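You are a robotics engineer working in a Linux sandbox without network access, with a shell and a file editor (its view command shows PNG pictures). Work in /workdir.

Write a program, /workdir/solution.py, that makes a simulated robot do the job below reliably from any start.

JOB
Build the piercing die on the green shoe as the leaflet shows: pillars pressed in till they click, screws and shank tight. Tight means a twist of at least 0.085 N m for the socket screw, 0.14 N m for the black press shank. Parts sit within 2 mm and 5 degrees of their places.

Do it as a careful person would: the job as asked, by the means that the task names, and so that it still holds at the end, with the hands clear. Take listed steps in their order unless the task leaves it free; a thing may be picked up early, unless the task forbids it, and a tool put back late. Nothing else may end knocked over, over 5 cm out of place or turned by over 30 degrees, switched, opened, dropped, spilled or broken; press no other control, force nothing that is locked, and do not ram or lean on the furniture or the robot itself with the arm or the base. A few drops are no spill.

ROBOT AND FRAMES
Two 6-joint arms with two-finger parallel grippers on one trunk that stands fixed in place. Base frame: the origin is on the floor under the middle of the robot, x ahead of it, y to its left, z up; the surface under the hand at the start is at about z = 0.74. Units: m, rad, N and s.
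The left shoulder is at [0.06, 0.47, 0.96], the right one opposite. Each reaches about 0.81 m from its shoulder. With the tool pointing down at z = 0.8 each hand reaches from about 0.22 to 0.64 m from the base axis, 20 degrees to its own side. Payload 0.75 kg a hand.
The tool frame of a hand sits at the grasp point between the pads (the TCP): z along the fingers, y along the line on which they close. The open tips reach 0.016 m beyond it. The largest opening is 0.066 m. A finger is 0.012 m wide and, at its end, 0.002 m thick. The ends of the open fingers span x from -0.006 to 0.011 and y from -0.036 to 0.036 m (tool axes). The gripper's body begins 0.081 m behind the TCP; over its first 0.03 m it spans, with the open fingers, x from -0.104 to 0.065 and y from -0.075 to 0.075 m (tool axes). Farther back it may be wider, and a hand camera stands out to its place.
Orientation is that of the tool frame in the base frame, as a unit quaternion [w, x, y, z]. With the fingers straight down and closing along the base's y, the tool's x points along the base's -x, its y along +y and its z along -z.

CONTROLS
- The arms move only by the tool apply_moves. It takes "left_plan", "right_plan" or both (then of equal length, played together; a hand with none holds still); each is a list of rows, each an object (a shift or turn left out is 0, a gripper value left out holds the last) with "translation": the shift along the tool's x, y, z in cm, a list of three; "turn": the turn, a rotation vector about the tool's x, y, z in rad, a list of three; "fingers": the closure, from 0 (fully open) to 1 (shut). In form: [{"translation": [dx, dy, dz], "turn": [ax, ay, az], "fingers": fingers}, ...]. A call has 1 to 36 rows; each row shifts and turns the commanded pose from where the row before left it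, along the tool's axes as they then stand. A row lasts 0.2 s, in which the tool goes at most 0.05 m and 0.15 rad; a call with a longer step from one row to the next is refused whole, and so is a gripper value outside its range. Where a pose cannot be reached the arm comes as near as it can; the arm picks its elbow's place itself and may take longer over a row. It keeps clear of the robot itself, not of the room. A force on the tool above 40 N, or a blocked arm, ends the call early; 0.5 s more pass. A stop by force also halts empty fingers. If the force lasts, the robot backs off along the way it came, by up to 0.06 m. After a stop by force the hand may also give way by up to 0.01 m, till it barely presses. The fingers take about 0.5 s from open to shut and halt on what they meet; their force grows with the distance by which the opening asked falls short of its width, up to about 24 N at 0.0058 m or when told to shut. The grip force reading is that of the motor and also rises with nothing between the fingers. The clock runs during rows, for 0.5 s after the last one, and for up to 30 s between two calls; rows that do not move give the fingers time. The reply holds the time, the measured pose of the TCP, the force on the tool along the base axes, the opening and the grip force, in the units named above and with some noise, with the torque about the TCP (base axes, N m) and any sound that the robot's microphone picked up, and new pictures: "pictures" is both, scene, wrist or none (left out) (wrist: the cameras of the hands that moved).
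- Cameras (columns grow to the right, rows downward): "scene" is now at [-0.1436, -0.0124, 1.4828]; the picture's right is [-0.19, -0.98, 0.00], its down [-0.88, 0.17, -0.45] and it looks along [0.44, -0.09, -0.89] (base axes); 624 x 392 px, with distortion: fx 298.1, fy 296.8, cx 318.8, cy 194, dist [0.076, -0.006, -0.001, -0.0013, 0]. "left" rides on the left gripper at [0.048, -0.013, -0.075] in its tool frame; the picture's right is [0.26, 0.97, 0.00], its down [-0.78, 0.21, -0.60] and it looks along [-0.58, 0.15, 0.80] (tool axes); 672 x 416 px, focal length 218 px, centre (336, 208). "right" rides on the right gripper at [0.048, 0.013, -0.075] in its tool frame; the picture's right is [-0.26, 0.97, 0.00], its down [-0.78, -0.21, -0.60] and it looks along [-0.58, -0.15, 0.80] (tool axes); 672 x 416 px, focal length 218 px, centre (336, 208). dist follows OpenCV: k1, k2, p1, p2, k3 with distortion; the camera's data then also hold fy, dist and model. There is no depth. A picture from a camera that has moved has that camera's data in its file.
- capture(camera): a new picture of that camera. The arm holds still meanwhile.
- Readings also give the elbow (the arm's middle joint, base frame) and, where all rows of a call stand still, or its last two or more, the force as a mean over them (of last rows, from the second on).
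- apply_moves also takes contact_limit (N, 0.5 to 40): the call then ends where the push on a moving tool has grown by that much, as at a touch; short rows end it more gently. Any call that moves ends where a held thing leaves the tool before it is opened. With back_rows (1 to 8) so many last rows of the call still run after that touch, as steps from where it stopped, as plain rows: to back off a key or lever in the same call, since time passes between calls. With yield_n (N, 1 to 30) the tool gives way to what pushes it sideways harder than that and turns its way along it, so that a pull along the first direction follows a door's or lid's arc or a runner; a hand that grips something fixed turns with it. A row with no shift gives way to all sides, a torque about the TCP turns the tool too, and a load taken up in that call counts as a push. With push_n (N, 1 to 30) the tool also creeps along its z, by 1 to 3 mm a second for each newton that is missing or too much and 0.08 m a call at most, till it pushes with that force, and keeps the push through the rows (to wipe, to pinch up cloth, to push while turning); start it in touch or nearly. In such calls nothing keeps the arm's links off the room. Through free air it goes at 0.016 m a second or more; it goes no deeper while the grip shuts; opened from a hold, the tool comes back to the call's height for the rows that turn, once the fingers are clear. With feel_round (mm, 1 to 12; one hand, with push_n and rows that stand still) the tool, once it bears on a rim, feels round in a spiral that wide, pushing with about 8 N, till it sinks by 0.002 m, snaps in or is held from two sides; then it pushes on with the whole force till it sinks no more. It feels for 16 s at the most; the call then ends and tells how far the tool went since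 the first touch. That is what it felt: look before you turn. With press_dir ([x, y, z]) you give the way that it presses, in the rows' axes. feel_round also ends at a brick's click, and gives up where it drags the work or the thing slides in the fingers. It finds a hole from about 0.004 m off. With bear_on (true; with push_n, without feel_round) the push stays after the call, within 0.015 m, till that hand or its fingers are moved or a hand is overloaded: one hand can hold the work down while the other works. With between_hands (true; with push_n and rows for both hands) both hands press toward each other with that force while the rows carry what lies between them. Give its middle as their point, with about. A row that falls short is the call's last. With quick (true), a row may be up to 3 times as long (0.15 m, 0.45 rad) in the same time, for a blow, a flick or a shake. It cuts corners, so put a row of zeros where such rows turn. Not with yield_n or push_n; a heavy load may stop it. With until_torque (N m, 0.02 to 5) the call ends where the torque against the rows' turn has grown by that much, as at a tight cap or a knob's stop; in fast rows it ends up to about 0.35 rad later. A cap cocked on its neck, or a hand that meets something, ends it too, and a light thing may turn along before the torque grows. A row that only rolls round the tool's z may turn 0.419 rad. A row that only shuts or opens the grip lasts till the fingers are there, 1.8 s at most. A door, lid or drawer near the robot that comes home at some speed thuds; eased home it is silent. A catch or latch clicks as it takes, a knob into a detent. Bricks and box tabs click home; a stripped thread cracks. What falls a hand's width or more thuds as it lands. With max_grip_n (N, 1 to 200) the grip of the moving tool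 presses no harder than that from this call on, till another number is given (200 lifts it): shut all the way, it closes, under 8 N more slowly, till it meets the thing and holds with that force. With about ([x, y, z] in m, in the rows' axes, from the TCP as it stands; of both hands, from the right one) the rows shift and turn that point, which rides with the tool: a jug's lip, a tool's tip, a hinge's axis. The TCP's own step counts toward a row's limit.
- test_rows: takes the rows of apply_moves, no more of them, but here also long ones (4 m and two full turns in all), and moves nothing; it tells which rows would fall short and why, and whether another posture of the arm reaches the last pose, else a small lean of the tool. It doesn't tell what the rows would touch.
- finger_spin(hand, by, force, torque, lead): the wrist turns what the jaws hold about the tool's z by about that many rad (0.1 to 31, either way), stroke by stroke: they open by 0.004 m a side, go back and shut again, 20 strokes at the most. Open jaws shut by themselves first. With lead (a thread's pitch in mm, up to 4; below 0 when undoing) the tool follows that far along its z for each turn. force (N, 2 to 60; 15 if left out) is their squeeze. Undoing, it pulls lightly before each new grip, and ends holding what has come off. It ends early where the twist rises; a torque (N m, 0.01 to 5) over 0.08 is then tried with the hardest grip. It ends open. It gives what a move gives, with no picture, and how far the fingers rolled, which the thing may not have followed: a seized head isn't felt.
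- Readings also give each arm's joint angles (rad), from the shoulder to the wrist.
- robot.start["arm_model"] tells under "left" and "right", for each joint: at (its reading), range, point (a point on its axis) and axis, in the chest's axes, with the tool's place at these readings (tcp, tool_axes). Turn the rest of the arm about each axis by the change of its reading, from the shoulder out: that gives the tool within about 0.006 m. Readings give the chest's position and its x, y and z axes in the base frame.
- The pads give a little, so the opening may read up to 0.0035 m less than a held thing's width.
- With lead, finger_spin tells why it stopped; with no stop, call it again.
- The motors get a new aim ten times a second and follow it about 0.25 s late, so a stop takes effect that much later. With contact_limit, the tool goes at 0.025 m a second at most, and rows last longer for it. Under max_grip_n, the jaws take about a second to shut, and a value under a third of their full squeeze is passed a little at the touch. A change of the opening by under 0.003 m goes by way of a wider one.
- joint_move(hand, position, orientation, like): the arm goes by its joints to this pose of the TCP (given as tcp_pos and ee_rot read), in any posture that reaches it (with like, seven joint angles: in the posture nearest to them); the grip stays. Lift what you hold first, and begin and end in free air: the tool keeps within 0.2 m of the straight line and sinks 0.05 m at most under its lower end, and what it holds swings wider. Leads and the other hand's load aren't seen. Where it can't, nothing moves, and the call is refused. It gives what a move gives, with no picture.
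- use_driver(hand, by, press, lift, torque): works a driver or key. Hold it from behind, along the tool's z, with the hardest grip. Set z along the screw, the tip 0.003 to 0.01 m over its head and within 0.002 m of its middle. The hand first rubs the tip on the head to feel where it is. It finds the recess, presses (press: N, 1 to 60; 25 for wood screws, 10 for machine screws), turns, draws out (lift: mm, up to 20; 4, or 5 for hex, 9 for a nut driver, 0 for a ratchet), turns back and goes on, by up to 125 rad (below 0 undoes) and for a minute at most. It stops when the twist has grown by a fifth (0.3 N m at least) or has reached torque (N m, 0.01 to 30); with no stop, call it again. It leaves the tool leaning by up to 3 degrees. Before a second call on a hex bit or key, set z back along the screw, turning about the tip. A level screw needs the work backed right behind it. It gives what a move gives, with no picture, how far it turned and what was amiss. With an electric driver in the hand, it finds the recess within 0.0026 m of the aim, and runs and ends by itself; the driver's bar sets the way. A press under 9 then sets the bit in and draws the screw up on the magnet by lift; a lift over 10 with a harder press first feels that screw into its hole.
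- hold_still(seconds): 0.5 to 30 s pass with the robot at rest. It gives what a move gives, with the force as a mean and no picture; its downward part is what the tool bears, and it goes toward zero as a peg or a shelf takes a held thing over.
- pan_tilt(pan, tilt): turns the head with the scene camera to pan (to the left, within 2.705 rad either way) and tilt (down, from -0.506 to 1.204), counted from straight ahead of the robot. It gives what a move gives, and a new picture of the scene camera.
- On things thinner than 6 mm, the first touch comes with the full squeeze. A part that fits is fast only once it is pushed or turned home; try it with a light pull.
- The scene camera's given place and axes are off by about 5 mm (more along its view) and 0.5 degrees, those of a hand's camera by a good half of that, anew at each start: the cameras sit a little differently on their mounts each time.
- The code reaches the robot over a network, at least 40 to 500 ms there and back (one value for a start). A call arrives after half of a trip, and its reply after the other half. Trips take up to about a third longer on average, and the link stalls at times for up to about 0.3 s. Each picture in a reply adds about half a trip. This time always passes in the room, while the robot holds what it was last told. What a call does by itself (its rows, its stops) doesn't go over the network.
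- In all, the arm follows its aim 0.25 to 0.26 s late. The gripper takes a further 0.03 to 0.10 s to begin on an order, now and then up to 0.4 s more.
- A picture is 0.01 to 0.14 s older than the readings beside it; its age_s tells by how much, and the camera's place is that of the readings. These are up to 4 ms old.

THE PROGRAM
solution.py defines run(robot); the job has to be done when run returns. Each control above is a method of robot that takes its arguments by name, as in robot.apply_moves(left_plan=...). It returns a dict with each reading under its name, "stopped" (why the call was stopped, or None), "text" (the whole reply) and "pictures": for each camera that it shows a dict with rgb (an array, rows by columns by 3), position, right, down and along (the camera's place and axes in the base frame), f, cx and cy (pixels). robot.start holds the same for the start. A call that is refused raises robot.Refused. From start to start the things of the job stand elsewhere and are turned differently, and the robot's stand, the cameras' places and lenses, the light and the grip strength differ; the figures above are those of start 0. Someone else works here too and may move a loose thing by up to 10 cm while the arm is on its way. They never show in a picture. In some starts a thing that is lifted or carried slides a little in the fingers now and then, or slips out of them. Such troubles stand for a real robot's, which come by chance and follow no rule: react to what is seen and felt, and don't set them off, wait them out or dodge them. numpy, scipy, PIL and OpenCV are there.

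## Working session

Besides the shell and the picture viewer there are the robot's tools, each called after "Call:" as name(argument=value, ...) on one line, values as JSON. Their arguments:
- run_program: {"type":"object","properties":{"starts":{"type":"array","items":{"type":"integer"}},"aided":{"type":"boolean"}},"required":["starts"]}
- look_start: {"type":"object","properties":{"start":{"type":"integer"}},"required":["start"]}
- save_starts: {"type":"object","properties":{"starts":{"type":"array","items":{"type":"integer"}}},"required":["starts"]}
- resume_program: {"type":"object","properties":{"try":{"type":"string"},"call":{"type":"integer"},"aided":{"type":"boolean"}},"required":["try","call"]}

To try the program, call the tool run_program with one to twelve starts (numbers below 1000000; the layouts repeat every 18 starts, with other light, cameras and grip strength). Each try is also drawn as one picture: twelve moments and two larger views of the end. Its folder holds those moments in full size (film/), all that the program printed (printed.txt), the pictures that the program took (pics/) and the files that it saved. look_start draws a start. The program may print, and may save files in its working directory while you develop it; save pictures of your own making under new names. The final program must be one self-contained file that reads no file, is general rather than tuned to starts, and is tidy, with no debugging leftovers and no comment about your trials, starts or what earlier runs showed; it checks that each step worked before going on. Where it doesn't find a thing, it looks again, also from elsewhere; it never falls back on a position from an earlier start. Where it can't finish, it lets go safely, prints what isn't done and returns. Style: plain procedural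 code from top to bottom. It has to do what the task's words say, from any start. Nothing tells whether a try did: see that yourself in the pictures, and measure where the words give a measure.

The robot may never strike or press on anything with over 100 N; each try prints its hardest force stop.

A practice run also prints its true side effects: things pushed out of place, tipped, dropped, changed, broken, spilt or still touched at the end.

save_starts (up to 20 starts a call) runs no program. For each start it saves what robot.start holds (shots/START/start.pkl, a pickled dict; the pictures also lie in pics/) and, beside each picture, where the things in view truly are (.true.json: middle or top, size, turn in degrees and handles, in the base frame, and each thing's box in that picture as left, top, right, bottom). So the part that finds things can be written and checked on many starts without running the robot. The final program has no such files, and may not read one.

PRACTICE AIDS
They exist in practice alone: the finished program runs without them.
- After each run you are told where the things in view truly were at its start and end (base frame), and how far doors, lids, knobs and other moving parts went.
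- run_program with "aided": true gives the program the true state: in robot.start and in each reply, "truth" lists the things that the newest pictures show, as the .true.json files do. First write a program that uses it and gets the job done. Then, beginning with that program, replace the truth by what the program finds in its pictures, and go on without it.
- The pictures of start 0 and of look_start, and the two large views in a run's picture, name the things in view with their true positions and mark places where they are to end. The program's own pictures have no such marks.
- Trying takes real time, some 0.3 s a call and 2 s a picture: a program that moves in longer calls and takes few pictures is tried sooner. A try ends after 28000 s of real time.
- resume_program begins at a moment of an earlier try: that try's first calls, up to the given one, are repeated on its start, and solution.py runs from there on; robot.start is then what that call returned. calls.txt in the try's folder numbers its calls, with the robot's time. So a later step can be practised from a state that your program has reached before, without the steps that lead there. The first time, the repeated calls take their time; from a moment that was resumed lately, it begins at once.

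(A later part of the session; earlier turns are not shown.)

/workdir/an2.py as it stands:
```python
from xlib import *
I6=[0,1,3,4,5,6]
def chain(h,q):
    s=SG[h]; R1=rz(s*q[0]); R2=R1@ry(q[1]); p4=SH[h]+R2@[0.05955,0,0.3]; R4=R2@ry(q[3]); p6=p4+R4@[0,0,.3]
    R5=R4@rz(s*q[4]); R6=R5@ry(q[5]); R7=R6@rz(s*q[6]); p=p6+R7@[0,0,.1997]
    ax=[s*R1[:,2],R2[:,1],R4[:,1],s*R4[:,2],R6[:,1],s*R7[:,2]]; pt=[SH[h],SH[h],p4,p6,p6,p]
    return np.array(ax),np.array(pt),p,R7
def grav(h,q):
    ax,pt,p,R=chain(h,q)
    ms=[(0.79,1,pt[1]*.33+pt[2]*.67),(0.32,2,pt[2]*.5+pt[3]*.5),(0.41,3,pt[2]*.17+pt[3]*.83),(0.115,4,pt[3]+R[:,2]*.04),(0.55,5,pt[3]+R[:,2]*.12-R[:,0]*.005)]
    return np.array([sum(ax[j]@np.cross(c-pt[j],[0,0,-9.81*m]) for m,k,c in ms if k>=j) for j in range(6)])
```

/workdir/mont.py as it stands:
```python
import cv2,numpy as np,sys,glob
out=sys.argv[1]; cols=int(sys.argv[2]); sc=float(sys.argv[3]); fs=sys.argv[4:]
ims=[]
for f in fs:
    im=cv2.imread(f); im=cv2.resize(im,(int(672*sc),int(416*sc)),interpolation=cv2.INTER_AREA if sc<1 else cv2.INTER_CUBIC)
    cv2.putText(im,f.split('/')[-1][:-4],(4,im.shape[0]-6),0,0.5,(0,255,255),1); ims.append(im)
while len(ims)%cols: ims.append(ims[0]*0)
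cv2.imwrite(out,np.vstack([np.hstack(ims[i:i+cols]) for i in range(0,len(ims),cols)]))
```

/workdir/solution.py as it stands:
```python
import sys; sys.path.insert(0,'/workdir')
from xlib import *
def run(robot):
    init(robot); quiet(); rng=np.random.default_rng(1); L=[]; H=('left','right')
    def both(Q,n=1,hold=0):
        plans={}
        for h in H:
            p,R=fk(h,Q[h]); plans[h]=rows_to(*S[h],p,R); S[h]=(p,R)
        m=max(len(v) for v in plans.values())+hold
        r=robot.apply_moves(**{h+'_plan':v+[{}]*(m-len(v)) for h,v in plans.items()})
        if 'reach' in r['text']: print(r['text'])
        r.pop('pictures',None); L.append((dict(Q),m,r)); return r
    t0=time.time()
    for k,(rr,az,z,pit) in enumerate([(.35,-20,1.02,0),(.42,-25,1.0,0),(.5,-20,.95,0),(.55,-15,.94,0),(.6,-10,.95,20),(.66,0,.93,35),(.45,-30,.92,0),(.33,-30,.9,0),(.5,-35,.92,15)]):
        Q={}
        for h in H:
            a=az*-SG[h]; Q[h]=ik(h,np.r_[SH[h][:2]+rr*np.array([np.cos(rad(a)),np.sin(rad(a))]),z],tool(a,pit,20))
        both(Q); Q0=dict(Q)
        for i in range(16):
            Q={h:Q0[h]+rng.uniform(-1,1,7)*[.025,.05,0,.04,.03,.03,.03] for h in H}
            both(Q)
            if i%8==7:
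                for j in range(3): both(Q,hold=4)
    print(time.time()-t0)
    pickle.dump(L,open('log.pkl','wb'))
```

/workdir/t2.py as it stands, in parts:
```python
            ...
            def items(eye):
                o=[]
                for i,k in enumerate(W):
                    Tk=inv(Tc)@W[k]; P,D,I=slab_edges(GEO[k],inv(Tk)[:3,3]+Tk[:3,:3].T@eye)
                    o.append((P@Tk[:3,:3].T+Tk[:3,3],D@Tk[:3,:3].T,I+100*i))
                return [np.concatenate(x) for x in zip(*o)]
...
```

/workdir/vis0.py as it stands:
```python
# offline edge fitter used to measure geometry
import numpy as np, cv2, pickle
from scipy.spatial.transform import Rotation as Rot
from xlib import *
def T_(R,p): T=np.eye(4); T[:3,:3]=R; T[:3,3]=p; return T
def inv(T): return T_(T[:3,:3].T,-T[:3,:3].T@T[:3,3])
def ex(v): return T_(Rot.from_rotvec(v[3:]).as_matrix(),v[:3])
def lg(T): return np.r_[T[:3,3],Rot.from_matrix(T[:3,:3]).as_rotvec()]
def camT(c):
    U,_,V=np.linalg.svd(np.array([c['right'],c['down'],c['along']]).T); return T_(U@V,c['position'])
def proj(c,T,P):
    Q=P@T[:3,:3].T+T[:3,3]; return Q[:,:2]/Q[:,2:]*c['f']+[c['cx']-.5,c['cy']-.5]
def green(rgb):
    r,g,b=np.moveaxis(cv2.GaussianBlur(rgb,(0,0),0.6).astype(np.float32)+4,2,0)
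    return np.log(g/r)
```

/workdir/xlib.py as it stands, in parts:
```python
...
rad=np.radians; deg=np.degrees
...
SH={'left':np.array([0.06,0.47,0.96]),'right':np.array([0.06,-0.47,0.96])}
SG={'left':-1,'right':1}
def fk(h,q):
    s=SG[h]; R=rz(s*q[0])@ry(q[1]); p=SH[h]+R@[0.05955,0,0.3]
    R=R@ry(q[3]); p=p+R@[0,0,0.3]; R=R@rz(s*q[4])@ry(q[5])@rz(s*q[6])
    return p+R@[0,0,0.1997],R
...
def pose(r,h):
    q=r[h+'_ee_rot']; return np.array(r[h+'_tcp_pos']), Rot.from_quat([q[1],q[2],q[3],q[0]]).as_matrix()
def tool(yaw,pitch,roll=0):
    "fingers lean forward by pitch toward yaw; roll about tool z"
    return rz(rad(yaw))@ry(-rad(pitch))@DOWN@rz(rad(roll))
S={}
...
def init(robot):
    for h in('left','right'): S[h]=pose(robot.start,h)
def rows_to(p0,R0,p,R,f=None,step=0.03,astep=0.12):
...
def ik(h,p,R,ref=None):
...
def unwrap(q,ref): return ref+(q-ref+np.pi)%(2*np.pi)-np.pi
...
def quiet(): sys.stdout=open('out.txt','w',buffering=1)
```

```bash
cd /workdir; timeout 500 python t4.py; cat t2.py; cat runs/008_start0/solution.py
```

```text
0 left 0 cost 227 resid [0.28 0.33 0.71 0.26 0.17 0.09] off [ 0.26  0.21  0.1  -1.29  0.23  0.01] cam [-1.9  0.6 -0.3] [-0.01  0.26  0.15]
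0 left 1 cost 206 resid [0.26 0.3  0.59 0.25 0.2  0.1 ] flex [ 0.  -0.6 -0.2 -8.4 -3.2  9.4]
0 left 2 cost 204 resid [0.27 0.29 0.6  0.25 0.21 0.1 ] flex [ 0.  -0.6 -0.4 -6.5 -3.9  0.5] lash [ 0.   0.4  0.  -0.5  0.2  1.2]
0 left 3 cost 202 resid [0.3  0.27 0.6  0.25 0.21 0.1 ] dir [ 0.  -0.2  0.  -0.2  0.2  0.4]
0 right 0 cost 346 resid [0.49 0.41 0.44 0.5  0.1  0.18] off [-1.26 -0.07 -0.39  1.95  2.08 -3.16] cam [ 3.3 -1.3  0.4] [ 0.02  0.17 -0.05]
0 right 1 cost 315 resid [0.58 0.31 0.35 0.45 0.17 0.2 ] flex [  0.   -1.1  -2.   -7.7   6.7 -20.4]
0 right 2 cost 307 resid [0.5  0.26 0.41 0.43 0.18 0.19] flex [ 0.  -1.1 -1.6  2.   8.3 -1.2] lash [ 0.   0.5 -0.4 -2.4 -0.2 -5.9]
0 right 3 cost 297 resid [0.53 0.31 0.41 0.44 0.19 0.18] dir [-0.3 -0.2  0.4  0.2  0.9  0.3]
12 left 0 cost 129 resid [0.19 0.19 0.36 0.16 0.14 0.03] off [ 0.12  0.18  0.26 -0.59 -0.75 -1.2 ] cam [ 1.6 -1.9 -2.7] [ 0.1  -0.21 -0.14]
12 left 1 cost 120 resid [0.22 0.16 0.36 0.18 0.13 0.03] flex [ 0.  -0.  -0.6 -3.2 -3.9  1. ]
12 left 2 cost 120 resid [0.24 0.16 0.36 0.17 0.14 0.03] flex [ 0.  -0.  -0.6 -1.9 -4.3 -0. ] lash [ 0.   0.2  0.3 -0.3  0.1 -0.2]
12 left 3 cost 118 resid [0.22 0.16 0.34 0.18 0.14 0.03] dir [-0.  -0.  -0.  -0.1  0.1  0.3]
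12 right 0 cost 186 resid [0.21 0.27 0.35 0.29 0.13 0.07] off [-0.59  0.26 -0.08  1.8  -0.05 -0.7 ] cam [2.6 1.2 1.9] [-0.17 -0.11 -0.11]
12 right 1 cost 159 resid [0.26 0.23 0.34 0.26 0.11 0.06] flex [ 0.   0.6  1.2  0.6 -6.3 -6. ]
12 right 2 cost 157 resid [0.27 0.2  0.33 0.27 0.11 0.06] flex [ 0.   0.5  1.7  2.  -4.  -0. ] lash [ 0.  -0.1 -0.1 -0.4 -0.6 -1. ]
12 right 3 cost 152 resid [0.27 0.21 0.36 0.28 0.1  0.05] dir [ 0.1 -0.1  0.1 -0.3  0.1  0.2]
13 left 0 cost 195 resid [0.18 0.23 0.42 0.25 0.15 0.06] off [-0.3  -0.06 -0.06  0.88  0.22 -4.94] cam [ 1.5  0.6 -2.6] [ 0.25 -0.08 -0.01]
13 left 1 cost 189 resid [0.22 0.23 0.44 0.27 0.15 0.07] flex [ 0.  -0.2 -2.7  1.5  2.6 31. ]
13 left 2 cost 185 resid [0.2  0.22 0.45 0.27 0.14 0.06] flex [ 0.  -0.1 -3.4  2.8  3.2  1.7] lash [ 0.   0.1  0.3 -0.2  0.4  6.3]
13 left 3 cost 183 resid [0.21 0.21 0.41 0.29 0.14 0.08] dir [-0.   0.2 -0.1 -0.2 -0.2  0.6]
13 right 0 cost 243 resid [0.4  0.46 0.46 0.45 0.23 0.07] off [ 0.78  0.38 -0.24 -3.21  0.62 -0.47] cam [2.1 1.1 5.2] [ 0.49 -0.41 -0.34]
13 right 1 cost 187 resid [0.35 0.43 0.48 0.3  0.16 0.08] flex [  0.   -1.7  -4.  -14.6   2.7   1. ]
13 right 2 cost 187 resid [0.3  0.4  0.44 0.29 0.15 0.07] flex [  0.   -1.7  -4.  -16.6   2.6   0.3] lash [ 0.   1.2 -0.1  0.6 -0.1  0.1]
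13 right 3 cost 172 resid [0.29 0.24 0.44 0.28 0.16 0.09] dir [-0.7  0.1  0.1 -0.   0.7 -0.3]
from vis1 import *
import json
rng=np.random.default_rng(0)
OUT={}
for st in (0,12,13):
    L=pickle.load(open(f'runs/008_start{st}/log.pkl','rb'))
    truth={}
    for c in('scene','left','right'):
        for t in json.load(open(f'shots/{st}/pics/000_{c}.true.json'))['things']: truth[t['name']]=t
    W={k:T_(rz(rad(truth[n]['yaw'])),truth[n]['centre'][:2]+[0.76 if k=='shoe' else truth[n]['foot_top_z'][1]]) for k,n in NAMES.items()}
    V=[]
    for hand in('left','right'):
        rs=[r for h,_,r in L if h==hand and h in r.get('pictures',{})]
        g,sd=free_from([r['pictures'][hand]['rgb'] for r in rs])
        m=(g<95).astype(np.uint8); m=cv2.morphologyEx(m,cv2.MORPH_CLOSE,np.ones((45,45))); free=1-cv2.dilate(m,np.ones((9,9)))
        for r in rs:
            c=dict(r['pictures'][hand]); c['free']=free; prep(c)
            Tc=camT(c); A=np.diag([6e-3]*3+[rad(2)]*3)**2
            def items(eye):
                o=[]
                for i,k in enumerate(W):
                    Tk=inv(Tc)@W[k]; P,D,I=slab_edges(GEO[k],inv(Tk)[:3,3]+Tk[:3,:3].T@eye)
                    o.append((P@Tk[:3,:3].T+Tk[:3,3],D@Tk[:3,:3].T,I+100*i))
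                return [np.concatenate(x) for x in zip(*o)]
            P,D,I=items(np.zeros(3)); d=coarse(c,np.eye(4),P,D,A,rng); f=refine(c,np.eye(4),d,items,A)
            Tw=Tc@inv(f['T']); fits={}
            for k in W:
                Ck=np.diag([1e-3]*3+[rad(.7)]*3)**2
                fk_=refine(c,inv(Tw)@W[k],np.zeros(6),lambda e:slab_edges(GEO[k],e),Ck)
                if fk_: fits[k]=fk_
            for k in('gx','gy','maps'): del c[k]
            V.append(dict(hand=hand,c=c,Tc=Tc,Tw=Tw,fits=fits,r={k:v for k,v in r.items() if k!='pictures'},score=f['score']))
            if st==0: print(hand,'%.2f'%f['score'],np.round((Tw[:3,3]-Tc[:3,3])*1e3,1),np.round(deg(Rot.from_matrix(Tw[:3,:3]@Tc[:3,:3].T).as_rotvec()),1),{k:round(v['score'],2) for k,v in fits.items()}) if len(V)%4==0 else 0
    OUT[st]=(W,V)
pickle.dump(OUT,open('cal.pkl','wb'))
import sys; sys.path.insert(0,'/workdir')
from xlib import *
def run(robot):
    init(robot)
    rng=np.random.default_rng(1)
    go(robot,'right',[0.25,-0.45,1.0],DOWN); go(robot,'left',[0.25,0.45,1.02],DOWN)
    r=robot.pan_tilt(pan=0,tilt=0.85)
    th=r['truth']; print(th)
    LOG.append(('scene',None,r))
    shoe=[t for t in th if 'shoe' in t['name']]
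    c=np.array(shoe[0]['centre']) if shoe else np.array([0.449,0,0.762])
    for h in ('left','right'):
        s=-SG[h]; k=0
        while k<34:
            p=np.array([rng.uniform(0.27,0.52),s*rng.uniform(-0.02,0.36),rng.uniform(0.83,0.98)])
            if h=='left' and p[0]>0.40 and p[1]>0.15: p[2]=max(p[2],0.94)
            if h=='right' and p[0]>0.36 and p[1]<-0.25: p[2]=max(p[2],0.9)
            R=tool(rng.uniform(-90,20)*s,rng.choice([0,0,rng.uniform(0,35)]),rng.uniform(-70,70))
            if reach(h,p,R)>0.595: continue
            cam=p+R@[0.048,-0.013*s,-0.075]; al=R@[-0.58,0.15*s,0.8]; rt=R@[0.26*s,0.97,0]; dn=np.cross(al,rt)
            d=c-cam; u=d@rt/(d@al); v=d@dn/(d@al)
            if d@al<0 or abs(u)>1.0 or not -0.8<v<-0.1: continue
            q=ik(h,p,R)
            if abs(q[6])>2.6 or abs(q[4])>1.5: continue
            p0,R0=S[h]
            if np.linalg.norm(p-p0)>0.06:
                m=(p+p0)/2; m[2]=max(m[2],0.95); go(robot,h,m,R0@Rot.from_rotvec(Rot.from_matrix(R0.T@R).as_rotvec()/2).as_matrix())
            go(robot,h,p,R,pic='wrist',wait=2); k+=1
        go(robot,h,[0.25,0.45*s,1.02],DOWN)
```

```bash
cd /workdir; cat > solution.py <<'E'
import sys; sys.path.insert(0,'/workdir')
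from xlib import *
def run(robot):
    init(robot); quiet(); rng=np.random.default_rng(int(robot.start['left_tcp_pos'][0]*1e4)); L=[]; H=('left','right')
    CEN=np.array([0,-10,0,0,0,-2,0])*1e-3; HALF=np.array([3,19,0,8,3,4,3])*1e-3
    def play(seq,tag):
        plans={h:[] for h in H}
        for Q in seq:
            for h in H:
                p,R=fk(h,Q[h]); plans[h]+=rows_to(*S[h],p,R,step=.049,astep=.149); S[h]=(p,R)
        r=robot.apply_moves(**{h+'_plan':v for h,v in plans.items()})
        if 'reach' in r['text']: print(r['text'])
        r.pop('pictures',None); L.append((tag,seq,r)); return r
    for k,(rr,az,z,pit) in enumerate([(.5,-25,.93,0),(.56,-20,.93,0),(.62,-10,.95,25),(.40,-30,.92,0)]):
        Q={}
        for h in H:
            a=az*-SG[h]; p=np.r_[SH[h][:2]+rr*np.array([np.cos(rad(a)),np.sin(rad(a))]),z]; R=tool(a,pit,20); Q[h]=ik(h,p,R)
            x,y,z_,w=Rot.from_matrix(R).as_quat()
            r=robot.joint_move(hand=h,position=list(p),orientation=[w,x,y,z_]); S[h]=(p,R); L.append(('jm',[dict(Q)],r))
            print(h,r['time_s'],np.round((Q[h]-r[h+'_joint angles'])*1e3))
        for i in range(36):
            q={h:unwrap(ik(h,*pose(r,h)),Q[h]) for h in H}
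            d={h:rng.uniform(-1,1,7)*[7,12,0,9,7,7,7]*1e-3 for h in H}
            A={h:q[h]+CEN+HALF*np.sign(d[h]) for h in H}; B={h:A[h]+d[h] for h in H}; C={h:q[h]+d[h]+CEN for h in H}
            M={h:A[h]+d[h]/2 for h in H}
            mode=i%3
            r=play([[B,B,C],[A,M,B,B,C],[B,B,B,B,C]][mode],mode)
    pickle.dump(L,open('log.pkl','wb'))
E
```

```text
(no output)
```

Call:
run_program(starts=[21,40])

```text
start 21: the program ran to its end; ended at 235 s after 152 calls; force stops 0; side effects: pd stripper is still touched; picture: runs/011_start21/film.png
truly, at the start (base frame, m): bright die plate middle [0.276, 0.278, 0.765], turned -80.0 degrees; black stripper plate middle [0.374, 0.296, 0.765], turned -80.0 degrees; red die spring middle [0.34, 0.143, 0.763], turned 127.0 degrees; red die spring middle [0.253, 0.06, 0.763], turned -180.0 degrees; piercing punch middle [0.543, 0.322, 0.777], turned -100.0 degrees; piercing punch middle [0.537, 0.286, 0.777], turned -100.0 degrees; piercing punch middle [0.531, 0.251, 0.777], turned -100.0 degrees; piercing punch middle [0.524, 0.215, 0.777], turned -100.0 degrees; grey punch plate middle [0.29, -0.242, 0.765], turned -95.0 degrees; blue pressure plate middle [0.38, -0.25, 0.765], turned -95.0 degrees; guide pillar middle [0.561, 0.42, 0.819], turned -100.0 degrees; socket screw middle [0.525, -0.016, 0.757], turned -34.0 degrees; guide pillar middle [0.551, 0.366, 0.819], turned -100.0 degrees; black press shank middle [0.463, -0.24, 0.765], turned 149.0 degrees; green die shoe middle [0.449, 0.05, 0.762], turned -90.0 degrees; plate rest middle [0.325, 0.287, 0.75], turned -80.0 degrees
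truly, at the end (base frame, m): bright die plate middle [0.276, 0.278, 0.765], turned -80.0 degrees; black stripper plate middle [0.369, 0.299, 0.765], turned -91.0 degrees; red die spring middle [0.34, 0.143, 0.763], turned 127.0 degrees; red die spring middle [0.253, 0.06, 0.763], turned -180.0 degrees; piercing punch middle [0.488, 0.29, 0.777], turned -107.0 degrees; piercing punch middle [0.483, 0.254, 0.777], turned -107.0 degrees; piercing punch middle [0.477, 0.219, 0.777], turned -107.0 degrees; piercing punch middle [0.47, 0.183, 0.777], turned -112.0 degrees; grey punch plate middle [0.29, -0.242, 0.765], turned -95.0 degrees; blue pressure plate middle [0.38, -0.25, 0.765], turned -95.0 degrees; guide pillar middle [0.506, 0.388, 0.819], turned -107.0 degrees; guide pillar middle [0.497, 0.334, 0.819], turned -103.0 degrees; black press shank middle [0.442, -0.232, 0.753], turned 39.0 degrees; plate rest middle [0.325, 0.287, 0.75], turned -80.0 degrees; plate rest middle [0.335, -0.246, 0.75], turned -95.0 degrees; drilled block middle [0.489, 0.29, 0.76], turned -100.0 degrees

start 40: the program ran to its end; ended at 220 s after 152 calls; force stops 0; side effects: pd key was pushed out of place; picture: runs/011_start40/film.png
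truly, at the start (base frame, m): bright die plate middle [0.38, 0.147, 0.765], turned -75.0 degrees; black stripper plate middle [0.476, 0.173, 0.765], turned -75.0 degrees; red die spring middle [0.378, -0.079, 0.763], turned -77.0 degrees; red die spring middle [0.39, -0.245, 0.763], turned -40.0 degrees; piercing punch middle [0.602, 0.167, 0.777], turned -90.0 degrees; piercing punch middle [0.602, 0.131, 0.777], turned -90.0 degrees; piercing punch middle [0.602, 0.095, 0.777], turned -90.0 degrees; piercing punch middle [0.602, 0.059, 0.777], turned -90.0 degrees; grey punch plate middle [0.35, -0.383, 0.765], turned -92.0 degrees; blue pressure plate middle [0.44, -0.386, 0.765], turned -92.0 degrees; guide pillar middle [0.601, 0.267, 0.819], turned -90.0 degrees; socket screw middle [0.319, -0.254, 0.757], turned 70.0 degrees; guide pillar middle [0.601, 0.212, 0.819], turned -90.0 degrees; socket screw middle [0.505, -0.324, 0.757], turned 81.0 degrees; black press shank middle [0.514, -0.432, 0.765], turned -96.0 degrees; green die shoe middle [0.499, -0.1, 0.762], turned -90.0 degrees
truly, at the end (base frame, m): bright die plate middle [0.38, 0.147, 0.765], turned -75.0 degrees; black stripper plate middle [0.477, 0.173, 0.765], turned -75.0 degrees; red die spring middle [0.378, -0.079, 0.763], turned -77.0 degrees; red die spring middle [0.39, -0.245, 0.763], turned -40.0 degrees; piercing punch middle [0.601, 0.166, 0.777], turned -90.0 degrees; piercing punch middle [0.602, 0.13, 0.777], turned -90.0 degrees; piercing punch middle [0.602, 0.094, 0.777], turned -90.0 degrees; piercing punch middle [0.602, 0.058, 0.777], turned -90.0 degrees; grey punch plate middle [0.35, -0.383, 0.765], turned -92.0 degrees; blue pressure plate middle [0.436, -0.387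, 0.765], turned -90.0 degrees; guide pillar middle [0.602, 0.267, 0.819], turned -101.0 degrees; socket screw middle [0.319, -0.254, 0.757], turned 70.0 degrees; guide pillar middle [0.601, 0.211, 0.819], turned -95.0 degrees; socket screw middle [0.486, -0.321, 0.754], turned 158.0 degrees; black press shank middle [0.48, -0.425, 0.762], turned -50.0 degrees; plate rest middle [0.395, -0.384, 0.75], turned -92.0 degrees
```

```bash
cd /workdir; cat runs/011*/out.txt; cat > an5.py <<'E'
from an2 import *
np.set_printoptions(precision=1,linewidth=200)
def qls(h,r):
    q=np.array(r[h+'_joint angles']); ax,pt,p,R=chain(h,q); pm,Rm=pose(r,h)
    A=np.vstack([np.cross(ax,p-pt).T/1e-4,ax.T/1e-3,np.eye(6)/5e-4]); b=np.r_[(pm-p)/1e-4,Rot.from_matrix(Rm@R.T).as_rotvec()/1e-3,np.zeros(6)]
    return q[I6]+np.linalg.lstsq(A,b,rcond=None)[0]
for st in (21,40):
  L=pickle.load(open(f'runs/011_start{st}/log.pkl','rb'))
  for h in('left','right'):
    D=[]
    for a,b in zip(L,L[1:]):
        if b[0]=='jm': continue
        q0,q1=qls(h,a[2]),qls(h,b[2]); D.append((b[0],(q1-q0)*1e3,(b[1][-2][h][I6]-q1)*1e3,(b[1][-2][h][I6]-q0)*1e3))
    mode=np.array([d[0] for d in D]); dq=np.array([d[1] for d in D]); e=np.array([d[2] for d in D]); e0=np.array([d[3] for d in D]); post=np.arange(len(D))//36
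    print(st,h)
    for j in range(6):
        o=[]
        for sg in(1,-1):
            for p in range(4):
                k=(dq[:,j]*sg>1.2)&(post==p); o.append('%5.1f(%.1f)'%(e[k,j].mean(),e[k,j].std()) if k.sum()>1 else '   -     ')
            o.append('|')
        k=dq[:,j]>1.2; k2=dq[:,j]<-1.2
        print(' ',j,*o,'modes',[round(float(e[k&(mode==m),j].mean()-e[k2&(mode==m),j].mean())/2,1) for m in range(3)])
k=np.argsort(e0[:72,2]); print(np.c_[e0[k,2],dq[k,2]].T); k=np.argsort(e0[:72,4]); print(np.c_[e0[k,4],dq[k,4]].T)
E
python an5.py 2>/dev/null
```

```text
left 1.6 [ -4.  -2.   0. -18.  -0.  -2.  -3.]
right 3.0 [ -4. -44.   0.  -1.   0.  -1.  -2.]
left 60.2 [ -2. -31.   0. -10.  -0.   0.  -0.]
right 61.8 [ -2.  -6.   0. -27.  -5.  12.   3.]
left 119.4 [ -1. -50.   0.  -2.   2.  -5.  -2.]
right 120.8 [ -1. -49.   0.   2.   2.  -8.  -2.]
left 177.9 [  2. -40.   0.   4.  -2.   4.  -0.]
right 179.5 [  4. -38.   0.   4.   2.   4.   3.]
left 1.8 [-4. -2.  0. -2.  2. -1. -3.]
right 2.9 [ -4.  -0.   0. -22.   2.   1.  -7.]
left 56.2 [ -2.  -6.   0. -22.   5.   8.  -3.]
right 57.8 [  0.  -8.   0. -11.   0.   0.   2.]
left 111.2 [ -1. -50.   0.  -0.  -3.  -5.  -2.]
right 112.5 [ -1. -52.   0.   5.   2. -10.   2.]
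left 166.2 [  4. -40.   0.   2.  -2.   6.  -0.]
right 167.7 [  2. -40.   0.   4.   3.   4.  -2.]
21 left
  0   1.6(1.5)   2.6(1.6)   2.4(1.7)   0.9(2.5) |  -2.7(1.2)  -2.7(1.5)  -2.1(3.0)  -3.4(1.7) | modes [2.6, 2.2, 1.9]
  1  -2.5(4.9)  -5.4(13.8)   1.5(9.5)   0.4(4.9) | -38.9(0.6) -27.1(15.2) -27.3(12.3) -34.5(4.3) | modes [14.6, 11.9, 15.4]
  2  -1.3(7.0)  -9.3(11.3)  -4.0(9.2)  -2.1(6.1) |  -7.0(3.0)  -6.4(5.5)  -8.4(5.5)  -9.3(1.3) | modes [-0.4, 2.8, 2.4]
  3   2.7(2.6)   1.6(3.2)   0.1(2.6)   2.6(1.4) |  -1.8(1.6)  -1.7(1.8)  -2.4(1.2)  -0.3(2.5) | modes [2.2, 1.2, 1.7]
  4  -0.4(5.8)   0.5(2.8)  -1.2(6.2)   2.5(2.0) |  -1.7(5.4)  -1.8(6.5)   1.9(7.0)  -1.9(3.2) | modes [0.5, 1.1, -0.2]
  5   0.0(6.1)   2.4(2.4)   0.8(4.6)  -0.0(3.6) |  -1.2(1.6)   0.8(3.0)  -0.6(6.3)  -0.8(3.1) | modes [-0.1, 1.4, 0.9]
21 right
  0   1.3(3.4)   2.4(1.9)   2.5(1.8)   2.1(1.9) |  -2.4(1.1)  -2.6(1.8)  -1.8(0.8)  -2.8(1.0) | modes [2.5, 2.0, 2.3]
  1   1.8(7.9)  -4.7(13.0)  -4.0(11.2)  -0.8(6.2) | -31.8(5.4) -21.2(21.0) -18.7(19.9) -33.2(2.6) | modes [9.2, 11.2, 13.6]
  2   3.4(3.6)  -2.7(11.0)  -1.7(9.7)   3.7(3.5) | -10.3(3.8)  -3.1(6.8)  -4.8(8.9)  -7.0(3.9) | modes [2.9, 4.1, 3.7]
  3  -1.5(5.8)   1.8(3.3)   3.0(1.8)   2.3(1.4) |  -2.3(1.9)  -1.9(1.5)   0.8(5.3)  -0.5(3.4) | modes [0.8, 0.9, 1.0]
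  4   2.4(3.0)  -2.2(5.3)  -2.3(4.8)   1.6(2.5) |  -1.9(3.9)  -0.7(5.9)  -0.3(7.6)  -4.8(2.4) | modes [0.4, 1.8, 0.4]
  5   2.5(2.6)   3.4(2.8)   2.6(2.5)  -1.7(5.9) |  -0.5(2.3)  -2.5(2.2)   1.7(4.2)  -0.8(2.2) | modes [0.2, 1.2, 1.9]
40 left
  0   2.9(1.1)   3.2(1.6)   3.1(1.7)   2.2(1.2) |  -3.6(2.1)  -2.0(2.4)  -2.6(2.2)  -2.4(1.0) | modes [2.7, 2.7, 2.7]
  1  -0.5(6.5)  -0.8(8.6)  -3.1(6.9)  -1.1(1.8) | -22.7(21.5) -30.7(4.9) -18.7(21.5)    -      | modes [8.6, 17.1, 11.6]
  2   1.6(3.4)   3.1(7.3)  -2.3(6.2)   1.0(3.2) |  -8.7(3.0)  -6.7(3.1)  -9.6(2.0) -10.8(1.1) | modes [5.1, 3.1, 5.6]
  3   2.7(2.0)   2.9(1.5)   2.5(2.7)   0.5(1.5) |  -1.1(3.8)  -1.9(1.3)  -1.5(3.2)  -2.3(1.1) | modes [2.1, 2.3, 1.7]
  4  -0.6(5.6)  -0.6(2.4)   0.9(3.0)   2.2(0.7) |  -1.7(5.4)  -4.1(3.7)   0.0(5.7)  -1.7(3.7) | modes [0.8, 1.3, 0.8]
  5   0.8(5.1)   3.4(2.5)   1.5(4.5)   1.9(3.7) |  -2.2(1.6)  -2.0(1.6)   0.3(3.2)  -1.2(2.5) | modes [2.4, 1.5, 0.6]
40 right
  0   2.8(1.6)   3.7(2.0)   1.8(2.0)   2.0(0.9) |  -2.2(2.0)  -2.5(2.5)  -3.1(1.9)  -2.3(1.0) | modes [2.7, 2.3, 2.5]
  1  -1.3(6.7)  -6.0(11.1)   0.4(7.1)  -1.7(1.9) | -28.3(2.2) -14.9(21.6) -29.6(1.8) -37.3(0.5) | modes [11.8, 15.1, 8.1]
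  2   4.6(3.1)   2.9(8.1)   1.7(6.6)   2.6(4.7) |  -8.8(2.4)  -6.2(4.3) -12.1(2.3) -10.1(2.2) | modes [5.4, 6.9, 5.6]
  3   3.2(1.4)   0.5(5.5)   3.4(1.3)   1.7(2.1) |  -0.7(3.4)  -2.5(1.9)   0.8(3.3)  -1.7(2.5) | modes [2.2, 1.3, 0.7]
  4   1.2(3.4)  -2.3(4.6)   0.1(2.9)   1.6(1.1) |  -4.5(3.7)  -1.7(6.1)  -1.4(4.9)  -1.4(4.1) | modes [0.5, 1.5, 1.2]
  5   1.5(4.2)   3.6(2.3)   0.8(4.5)   2.9(1.7) |  -2.6(2.5)  -0.0(3.3)   0.2(4.5)  -1.2(2.6) | modes [1.3, 1.2, 2.0]
[[-16.  -16.  -15.9 -15.8 -15.5 -15.4 -15.2 -14.6 -13.8 -13.1 -12.6 -12.2 -12.  -11.3 -11.  -10.8 -10.4 -10.1 -10.1  -9.7  -9.6  -9.3  -8.9  -8.4  -7.9  -7.9  -7.7  -7.6  -7.2  -6.7  -6.7  -6.6
    8.6   8.6   8.6   9.2   9.4   9.6  10.3  10.8  10.9  10.9  11.4  11.7  11.9  12.3  12.6  12.6  12.9  13.5  13.5  13.5  13.6  13.9  14.   14.4  14.4  14.8  15.3  15.4  15.9  16.   16.6  16.7
   16.8  17.   17.2  17.3  18.3  18.6  18.7  19.4]
 [ -1.9  -7.1  -3.4 -13.2  -5.6  -5.2  -9.3  -3.   -4.7  -1.8 -10.5  -0.1  -5.2   0.5  -3.8  -3.    3.4  -7.1  -2.   -3.6   9.9   0.2  -0.2   0.6   0.8  -7.1   0.1   0.3   0.6  -0.3   2.7   0.8
    4.7   8.1   2.    6.8   6.5   1.3   4.9  -1.   10.6   8.9   1.5   7.3   1.9  -0.4   9.4  12.1  13.    9.    8.7   2.8   7.4   8.7   9.6  10.2   7.7  -0.1   2.1  12.1   6.    9.7  15.    9.1
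   17.2  13.7  11.4   2.7  10.5  15.5  12.3  17.9]]
[[-14.9 -14.6 -14.  -12.9 -12.9 -12.7 -12.5 -12.5 -11.9 -11.  -11.  -10.9 -10.2 -10.2  -9.6  -9.4  -9.2  -8.9  -8.6  -8.6  -8.6  -8.2  -8.   -8.   -7.8  -7.1  -7.   -7.   -7.   -6.4   0.5   0.6
    0.7   0.8   0.9   1.3   1.8   1.9   2.2   2.2   2.4   2.4   2.6   3.2   3.5   3.5   3.7   4.    4.2   4.3   4.6   4.7   5.    5.    5.1   5.1   5.1   5.1   5.2   5.6   5.7   5.9   6.2   6.2
    6.9   7.1   7.1   7.8   8.    8.6   8.8   9.9]
 [ -1.5  -5.6  -8.8  -6.2 -11.2  -2.1  -7.4  -4.9 -13.1  -3.3   1.9  -2.8  -6.  -10.4  -3.4  -7.9  -3.9  -5.3  -0.    1.6  -8.4  -2.5  -1.5  -3.   -5.8  -1.6  -2.9  -8.3  -7.3  -3.6  -0.2   2.2
    1.2   0.4   5.2  -3.8   7.4   8.1  -2.   -0.3  -2.4   2.3   0.1   1.4   7.2   0.1   0.2  -0.7   0.4   0.3   3.8  -0.3   2.9   0.2   1.1   1.8   1.4   7.3   5.7  -7.    5.8   2.2  -0.3   3.1
    9.1   6.8  11.7   5.    0.1   2.3   5.8   7. ]]
```

```bash
cd /workdir; cat > an6.py <<'E'
from an2 import *
exec(open('an5.py').read().split('for st in')[0])
L=pickle.load(open(f'runs/011_start40/log.pkl','rb')); h='right'
print([l[2][h+'_tcp_pos'][2] for l in L[::4]])
for a,b in list(zip(L,L[1:]))[:26]:
    q0,q1=qls(h,a[2]),qls(h,b[2]); 
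    if b[0]=='jm': continue
    print(b[0],*['%5.1f>%5.1f |'%x for x in zip((b[1][-2][h][I6]-q0)*1e3,(q1-q0)*1e3)],np.round((b[1][-1][h][I6]-q1)*1e3))
E
python an6.py
```

```text
[0.9871, 0.8943, 0.8459, 0.8316, 0.8035, 0.7923, 0.783, 0.7837, 0.7837, 0.7831, 0.9253, 0.9205, 0.8675, 0.8388, 0.8234, 0.7858, 0.7838, 0.7836, 0.7835, 0.7832, 0.8931, 0.8453, 0.8293, 0.789, 0.7684, 0.7588, 0.7581, 0.7584, 0.7583, 0.9058, 0.8834, 0.8655, 0.8585, 0.8425, 0.8403, 0.8236, 0.8169, 0.8181]
0   7.1>  4.0 |  10.3> 18.6 | -15.5> -5.6 |  -6.3> -4.6 |   5.1>  1.8 |  -7.4> -6.6 | [  0. -27.  -2.   1.  -1.   2.]
1   4.3>  3.2 |  12.5> 16.9 |  19.4> 17.9 |   2.3> -0.1 |   5.0>  0.2 |   8.5>  2.2 | [ -2. -23.  -6.  -1.   1.   3.]
2   6.2>  5.1 |  11.0> 16.8 | -12.2> -0.1 |  -4.2> -5.4 |  -9.2> -3.9 |   8.6>  6.1 | [ -2. -25.  -4.   4.  -1.  -0.]
0   5.5>  1.9 |  14.0> 17.6 |  10.9>  8.9 |  -6.2> -1.7 |   2.6>  0.1 |   5.6>  2.5 | [  1. -23.  -6.  -1.  -2.   0.]
1  -8.7> -5.1 |  20.2> 27.0 |  12.6> 12.1 |  -8.5> -8.9 |  -8.2> -2.5 |   7.4>  5.1 | [ -1. -26.  -7.   3.  -2.  -1.]
2   7.7>  5.2 |  21.1> 23.4 |  -8.9> -0.2 |  -3.4>  0.1 |   8.6>  2.3 |  -3.5> -4.1 | [ -1. -21.  -1.  -1.   2.   4.]
0  -9.6> -5.9 |  18.9> 22.3 | -16.0> -1.9 |  -5.9> -5.9 |  -7.0> -2.9 |  -8.6> -3.2 | [ -1. -22.  -6.   3.  -0.  -2.]
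1  -9.1> -5.8 | -30.0> -0.9 |  -7.9>  0.8 |   4.4>  2.7 |   5.1>  1.4 |   9.8>  5.1 | [ -0. -10.  -1.  -1.  -0.   2.]
2  -6.6> -4.6 | -31.4> -0.4 |   8.6>  8.1 |   5.3>  1.5 |  -6.4> -3.6 |  -7.6> -7.0 | [  1. -12.  -8.   1.   1.   2.]
0  -9.2> -6.1 | -35.3>  0.0 |  13.5>  8.7 |   4.6>  0.6 |   2.2> -0.3 |  -2.6> -1.6 | [ -0. -16.  -3.   1.  -1.   2.]
1   6.3>  3.0 |  10.2> 17.3 |  16.0>  9.7 | -10.9> -7.4 | -12.5> -4.9 |  -5.3> -3.3 | [  0. -26.  -2.  -0.  -4.   1.]
2   3.5>  0.3 | -39.0> -0.1 | -13.8> -4.7 |  -5.4> -3.6 |   6.2>  3.1 |   6.1>  0.3 | [  0. -20.  -1.   1.  -1.   3.]
0  -5.4> -3.8 |  18.6> 21.8 |  -8.4>  0.6 |  -5.4> -5.0 |   3.7>  0.2 |  -1.3> -0.4 | [  1. -22.  -1.   3.  -1.   2.]
1  -4.5> -2.2 |  11.8> 16.8 |  15.4> 12.1 |  -6.5> -6.8 |   6.9>  9.1 |   5.9>  3.3 | [  1. -24.  -5.   3.  -6.  -0.]
2   4.3>  0.7 |   8.6> 11.9 |  16.8> 17.2 |  -7.4> -4.9 |  -8.9> -5.3 |  10.3>  3.8 | [  1. -22.  -8.   1.   0.   4.]
0  -4.9> -2.3 | -38.7> -1.0 |  13.5>  9.0 |  -3.7> -4.6 |   4.2>  0.4 |  -7.6> -2.1 | [  0. -19.  -4.   4.  -0.  -2.]
1  -4.3> -2.4 |  13.3> 22.0 | -10.8> -3.0 |   5.6>  3.8 | -14.0> -8.8 |  -8.0> -3.0 | [  1. -28.   0.  -1.  -1.  -2.]
2   6.3>  5.8 | -29.5> -0.6 |  10.3>  4.9 |  10.0>  8.4 | -12.5> -7.4 |  -8.7> -3.8 | [ -3. -10.  -3.  -1.  -1.  -2.]
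0   5.7>  3.7 | -40.9>  0.5 | -16.0> -7.1 |  -9.0> -7.2 |  -9.6> -3.4 |  -2.6> -2.0 | [ -1. -22.  -1.   1.  -2.   2.]
1  -3.3> -1.0 | -33.5> -0.5 |  14.4> 10.2 |   6.7>  2.2 |  -7.1> -1.6 |   4.5>  1.7 | [  1. -14.  -4.   1.  -1.  -0.]
2  -4.8> -0.5 |  17.4> 15.4 |  -7.7>  0.1 |   4.9>  1.9 |   0.7>  1.2 | -10.2> -3.0 | [ -1. -17.   0.  -0.  -4.  -4.]
0  -4.1> -0.8 | -29.8> -0.3 |  -9.3>  0.2 |  -4.9> -5.2 |   9.9>  7.0 |   5.7>  5.5 | [ -0. -11.  -2.   3.  -1.  -3.]
1  -6.7> -2.8 |  16.3>  4.3 | -12.0> -5.2 |   6.9>  3.4 | -14.9> -1.5 |  -2.8>  6.8 | [-1. -7.  1.  0. -9. -7.]
2   6.3>  2.5 | -30.8> -5.5 |  17.2> 11.4 |   4.8> -0.4 |   2.2> -2.0 |   4.8> -0.2 | [ 1. -6. -2.  2.  0.  2.]
0   7.0>  3.2 | -31.8> -4.0 |  16.7>  9.1 |   8.2> -0.1 |   3.5>  0.1 |   4.9>  0.2 | [ 1. -9. -0.  5. -1.  2.]
```

```bash
cd /workdir
P=runs/009_start0/pics; python mont.py v/m.png 2 1 $P/002_left.png $P/005_left.png $P/008_left.png $P/013_right.png $P/015_right.png $P/019_right.png
```

```text
(no output)
```

View /workdir/v/m.png

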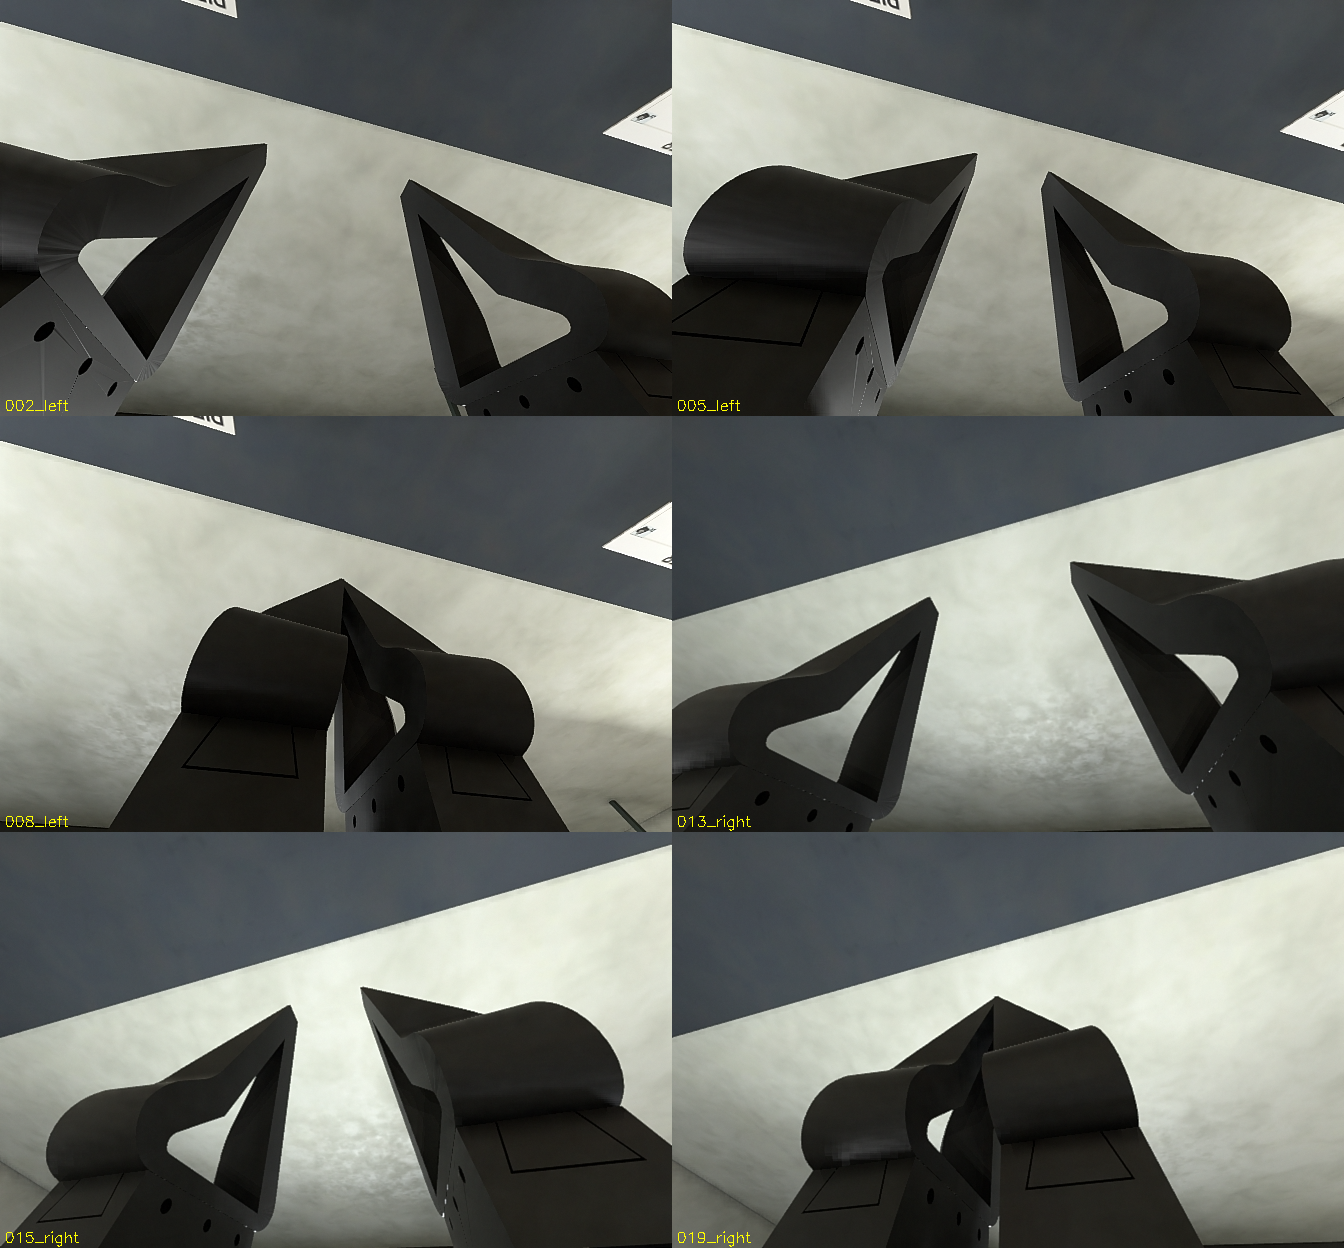

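```bash
cd /workdir; cat > t6.py <<'E'
from vis0 import *
from scipy.optimize import minimize
import json
M={'left':T_(Rot.from_rotvec(rad([-31.13,-23.96,72.4])).as_matrix(),[.048,-.013,-.075])@ex(np.r_[-1.9e-3,.6e-3,-.3e-3,rad([0,.26,.15])]),
   'right':T_(Rot.from_rotvec(rad([-25.67,-33.38,100.8])).as_matrix(),[.048,.013,-.075])@ex(np.r_[3.3e-3,-1.3e-3,.4e-3,rad([0,.17,-.05])])}
c=dict(f=218.1,cx=336,cy=208)
def tri(h,obs,side):
    A=[];b=[]
    for (u,v),op in obs:
        d=M[h][:3,:3]@[(u-335.5)/218.1,(v-207.5)/218.1,1]; d/=np.linalg.norm(d); P=np.eye(3)-np.outer(d,d); A.append(P); b.append(P@(M[h][:3,3]-[0,side*op/2e3,0]))
    return np.linalg.lstsq(np.vstack(A),np.concatenate(b),rcond=None)[0]*1e3
print(tri('left',[((266,144),66),((305,153),33),((341,163),0)],-1),tri('left',[((409,180),66),((376,171),33)],1),tri('left',[((401,196),66),((369,187),33)],1))
print(tri('left',[((246,178),66),((293,190),33)],-1),tri('left',[((147,359),66),((222,366),33)],-1),tri('left',[((458,386),66),((407,381),33),((345,377),0)],1))
V=[]
for h,ns in(('left',(2,3,5,6,7,8)),('right',(13,14,15,16,18,19))):
    for n,op in zip(ns,(66,49.7,33,16,6,0)):
        im=cv2.imread(f'runs/009_start0/pics/{n:03d}_{h}.png'); g=cv2.GaussianBlur(im.max(2),(0,0),.7); m=(g<95).astype(np.uint8)
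        k,lab=cv2.connectedComponents(m); m=np.isin(lab,[l for l in set(lab[370]) if l>0]).astype(np.uint8); V.append((h,op,m,im))
def hulls(x):
    tip=[(sx*x[0],y,x[2]) for sx in(-1,1) for y in(0,x[1])]+[(sx*x[3],0,x[4]) for sx in(-1,1)]+[(sx*x[5],x[6],x[7]) for sx in(-1,1)]
    kn=[(a,y,z) for a,z in x[8:16].reshape(-1,2) for y in x[16:18]]+[(x[3],0,x[4]),(-x[3],0,x[4]),(x[18],x[16],x[19]),(x[18],x[17],x[19])]
    return np.array(tip),np.array(kn)
def mask(h,op,x):
    m=np.zeros((416,672),np.uint8); Ti=inv(M[h])
    for s in(-1,1):
        for P in hulls(x):
            u=proj(c,Ti,(P+[0,op/2,0])*[1,s,1]*1e-3); cv2.fillConvexPoly(m,cv2.convexHull((np.clip(u,-3000,3000)*16).astype(np.int32)),1,shift=4)
    return m
def cost(x): return sum(((mask(h,op,x)!=m)[:340]*(1+5*m[:340])).sum() for h,op,m,_ in V[::1])/1e3
x=np.array([6,2,16,14,-50,10,22,-20, -10,-22,15,-25,25,-32,30,-45, 5,35,30,-65.]); rng=np.random.default_rng(0); f=cost(x)
for it in range(5000):
    y=x+rng.normal(size=len(x))*(rng.random(len(x))<.2)*(3 if it<2000 else 1); y[:3]=np.clip(y[:3],[5,1,15],[7,3,17]); g=cost(y)
    if g<f: x,f=y,g
print(f,np.round(x,1).tolist())
o=[]
for h,op,m,im in V[0:12:2]:
    im=im.copy(); cs,_=cv2.findContours(mask(h,op,x),cv2.RETR_LIST,cv2.CHAIN_APPROX_NONE); cv2.drawContours(im,cs,-1,(0,0,255),1); o.append(im)
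cv2.imwrite('v/m.png',np.vstack([np.hstack(o[i:i+2]) for i in(0,2,4)]))
E
time python t6.py
```

```text
[ 7.4851 -1.0695 14.523 ] [ 7.7879 -1.3845 13.3451] [-0.221  -2.0994 11.5985]
[ 3.4105 -1.9571 -8.7847] [-19.8653  -8.6747 -55.9444] [-17.6509   5.3506 -56.6197]
121.168 [6.8, 2.2, 17.0, 15.4, -46.0, 9.0, 30.9, -17.3, -20.9, -44.2, 5.6, -12.2, 12.1, -30.6, 27.1, -47.8, 15.5, 27.9, 10.2, -80.3]
real	0m57.020s
user	0m56.374s
sys	0m0.151s
```

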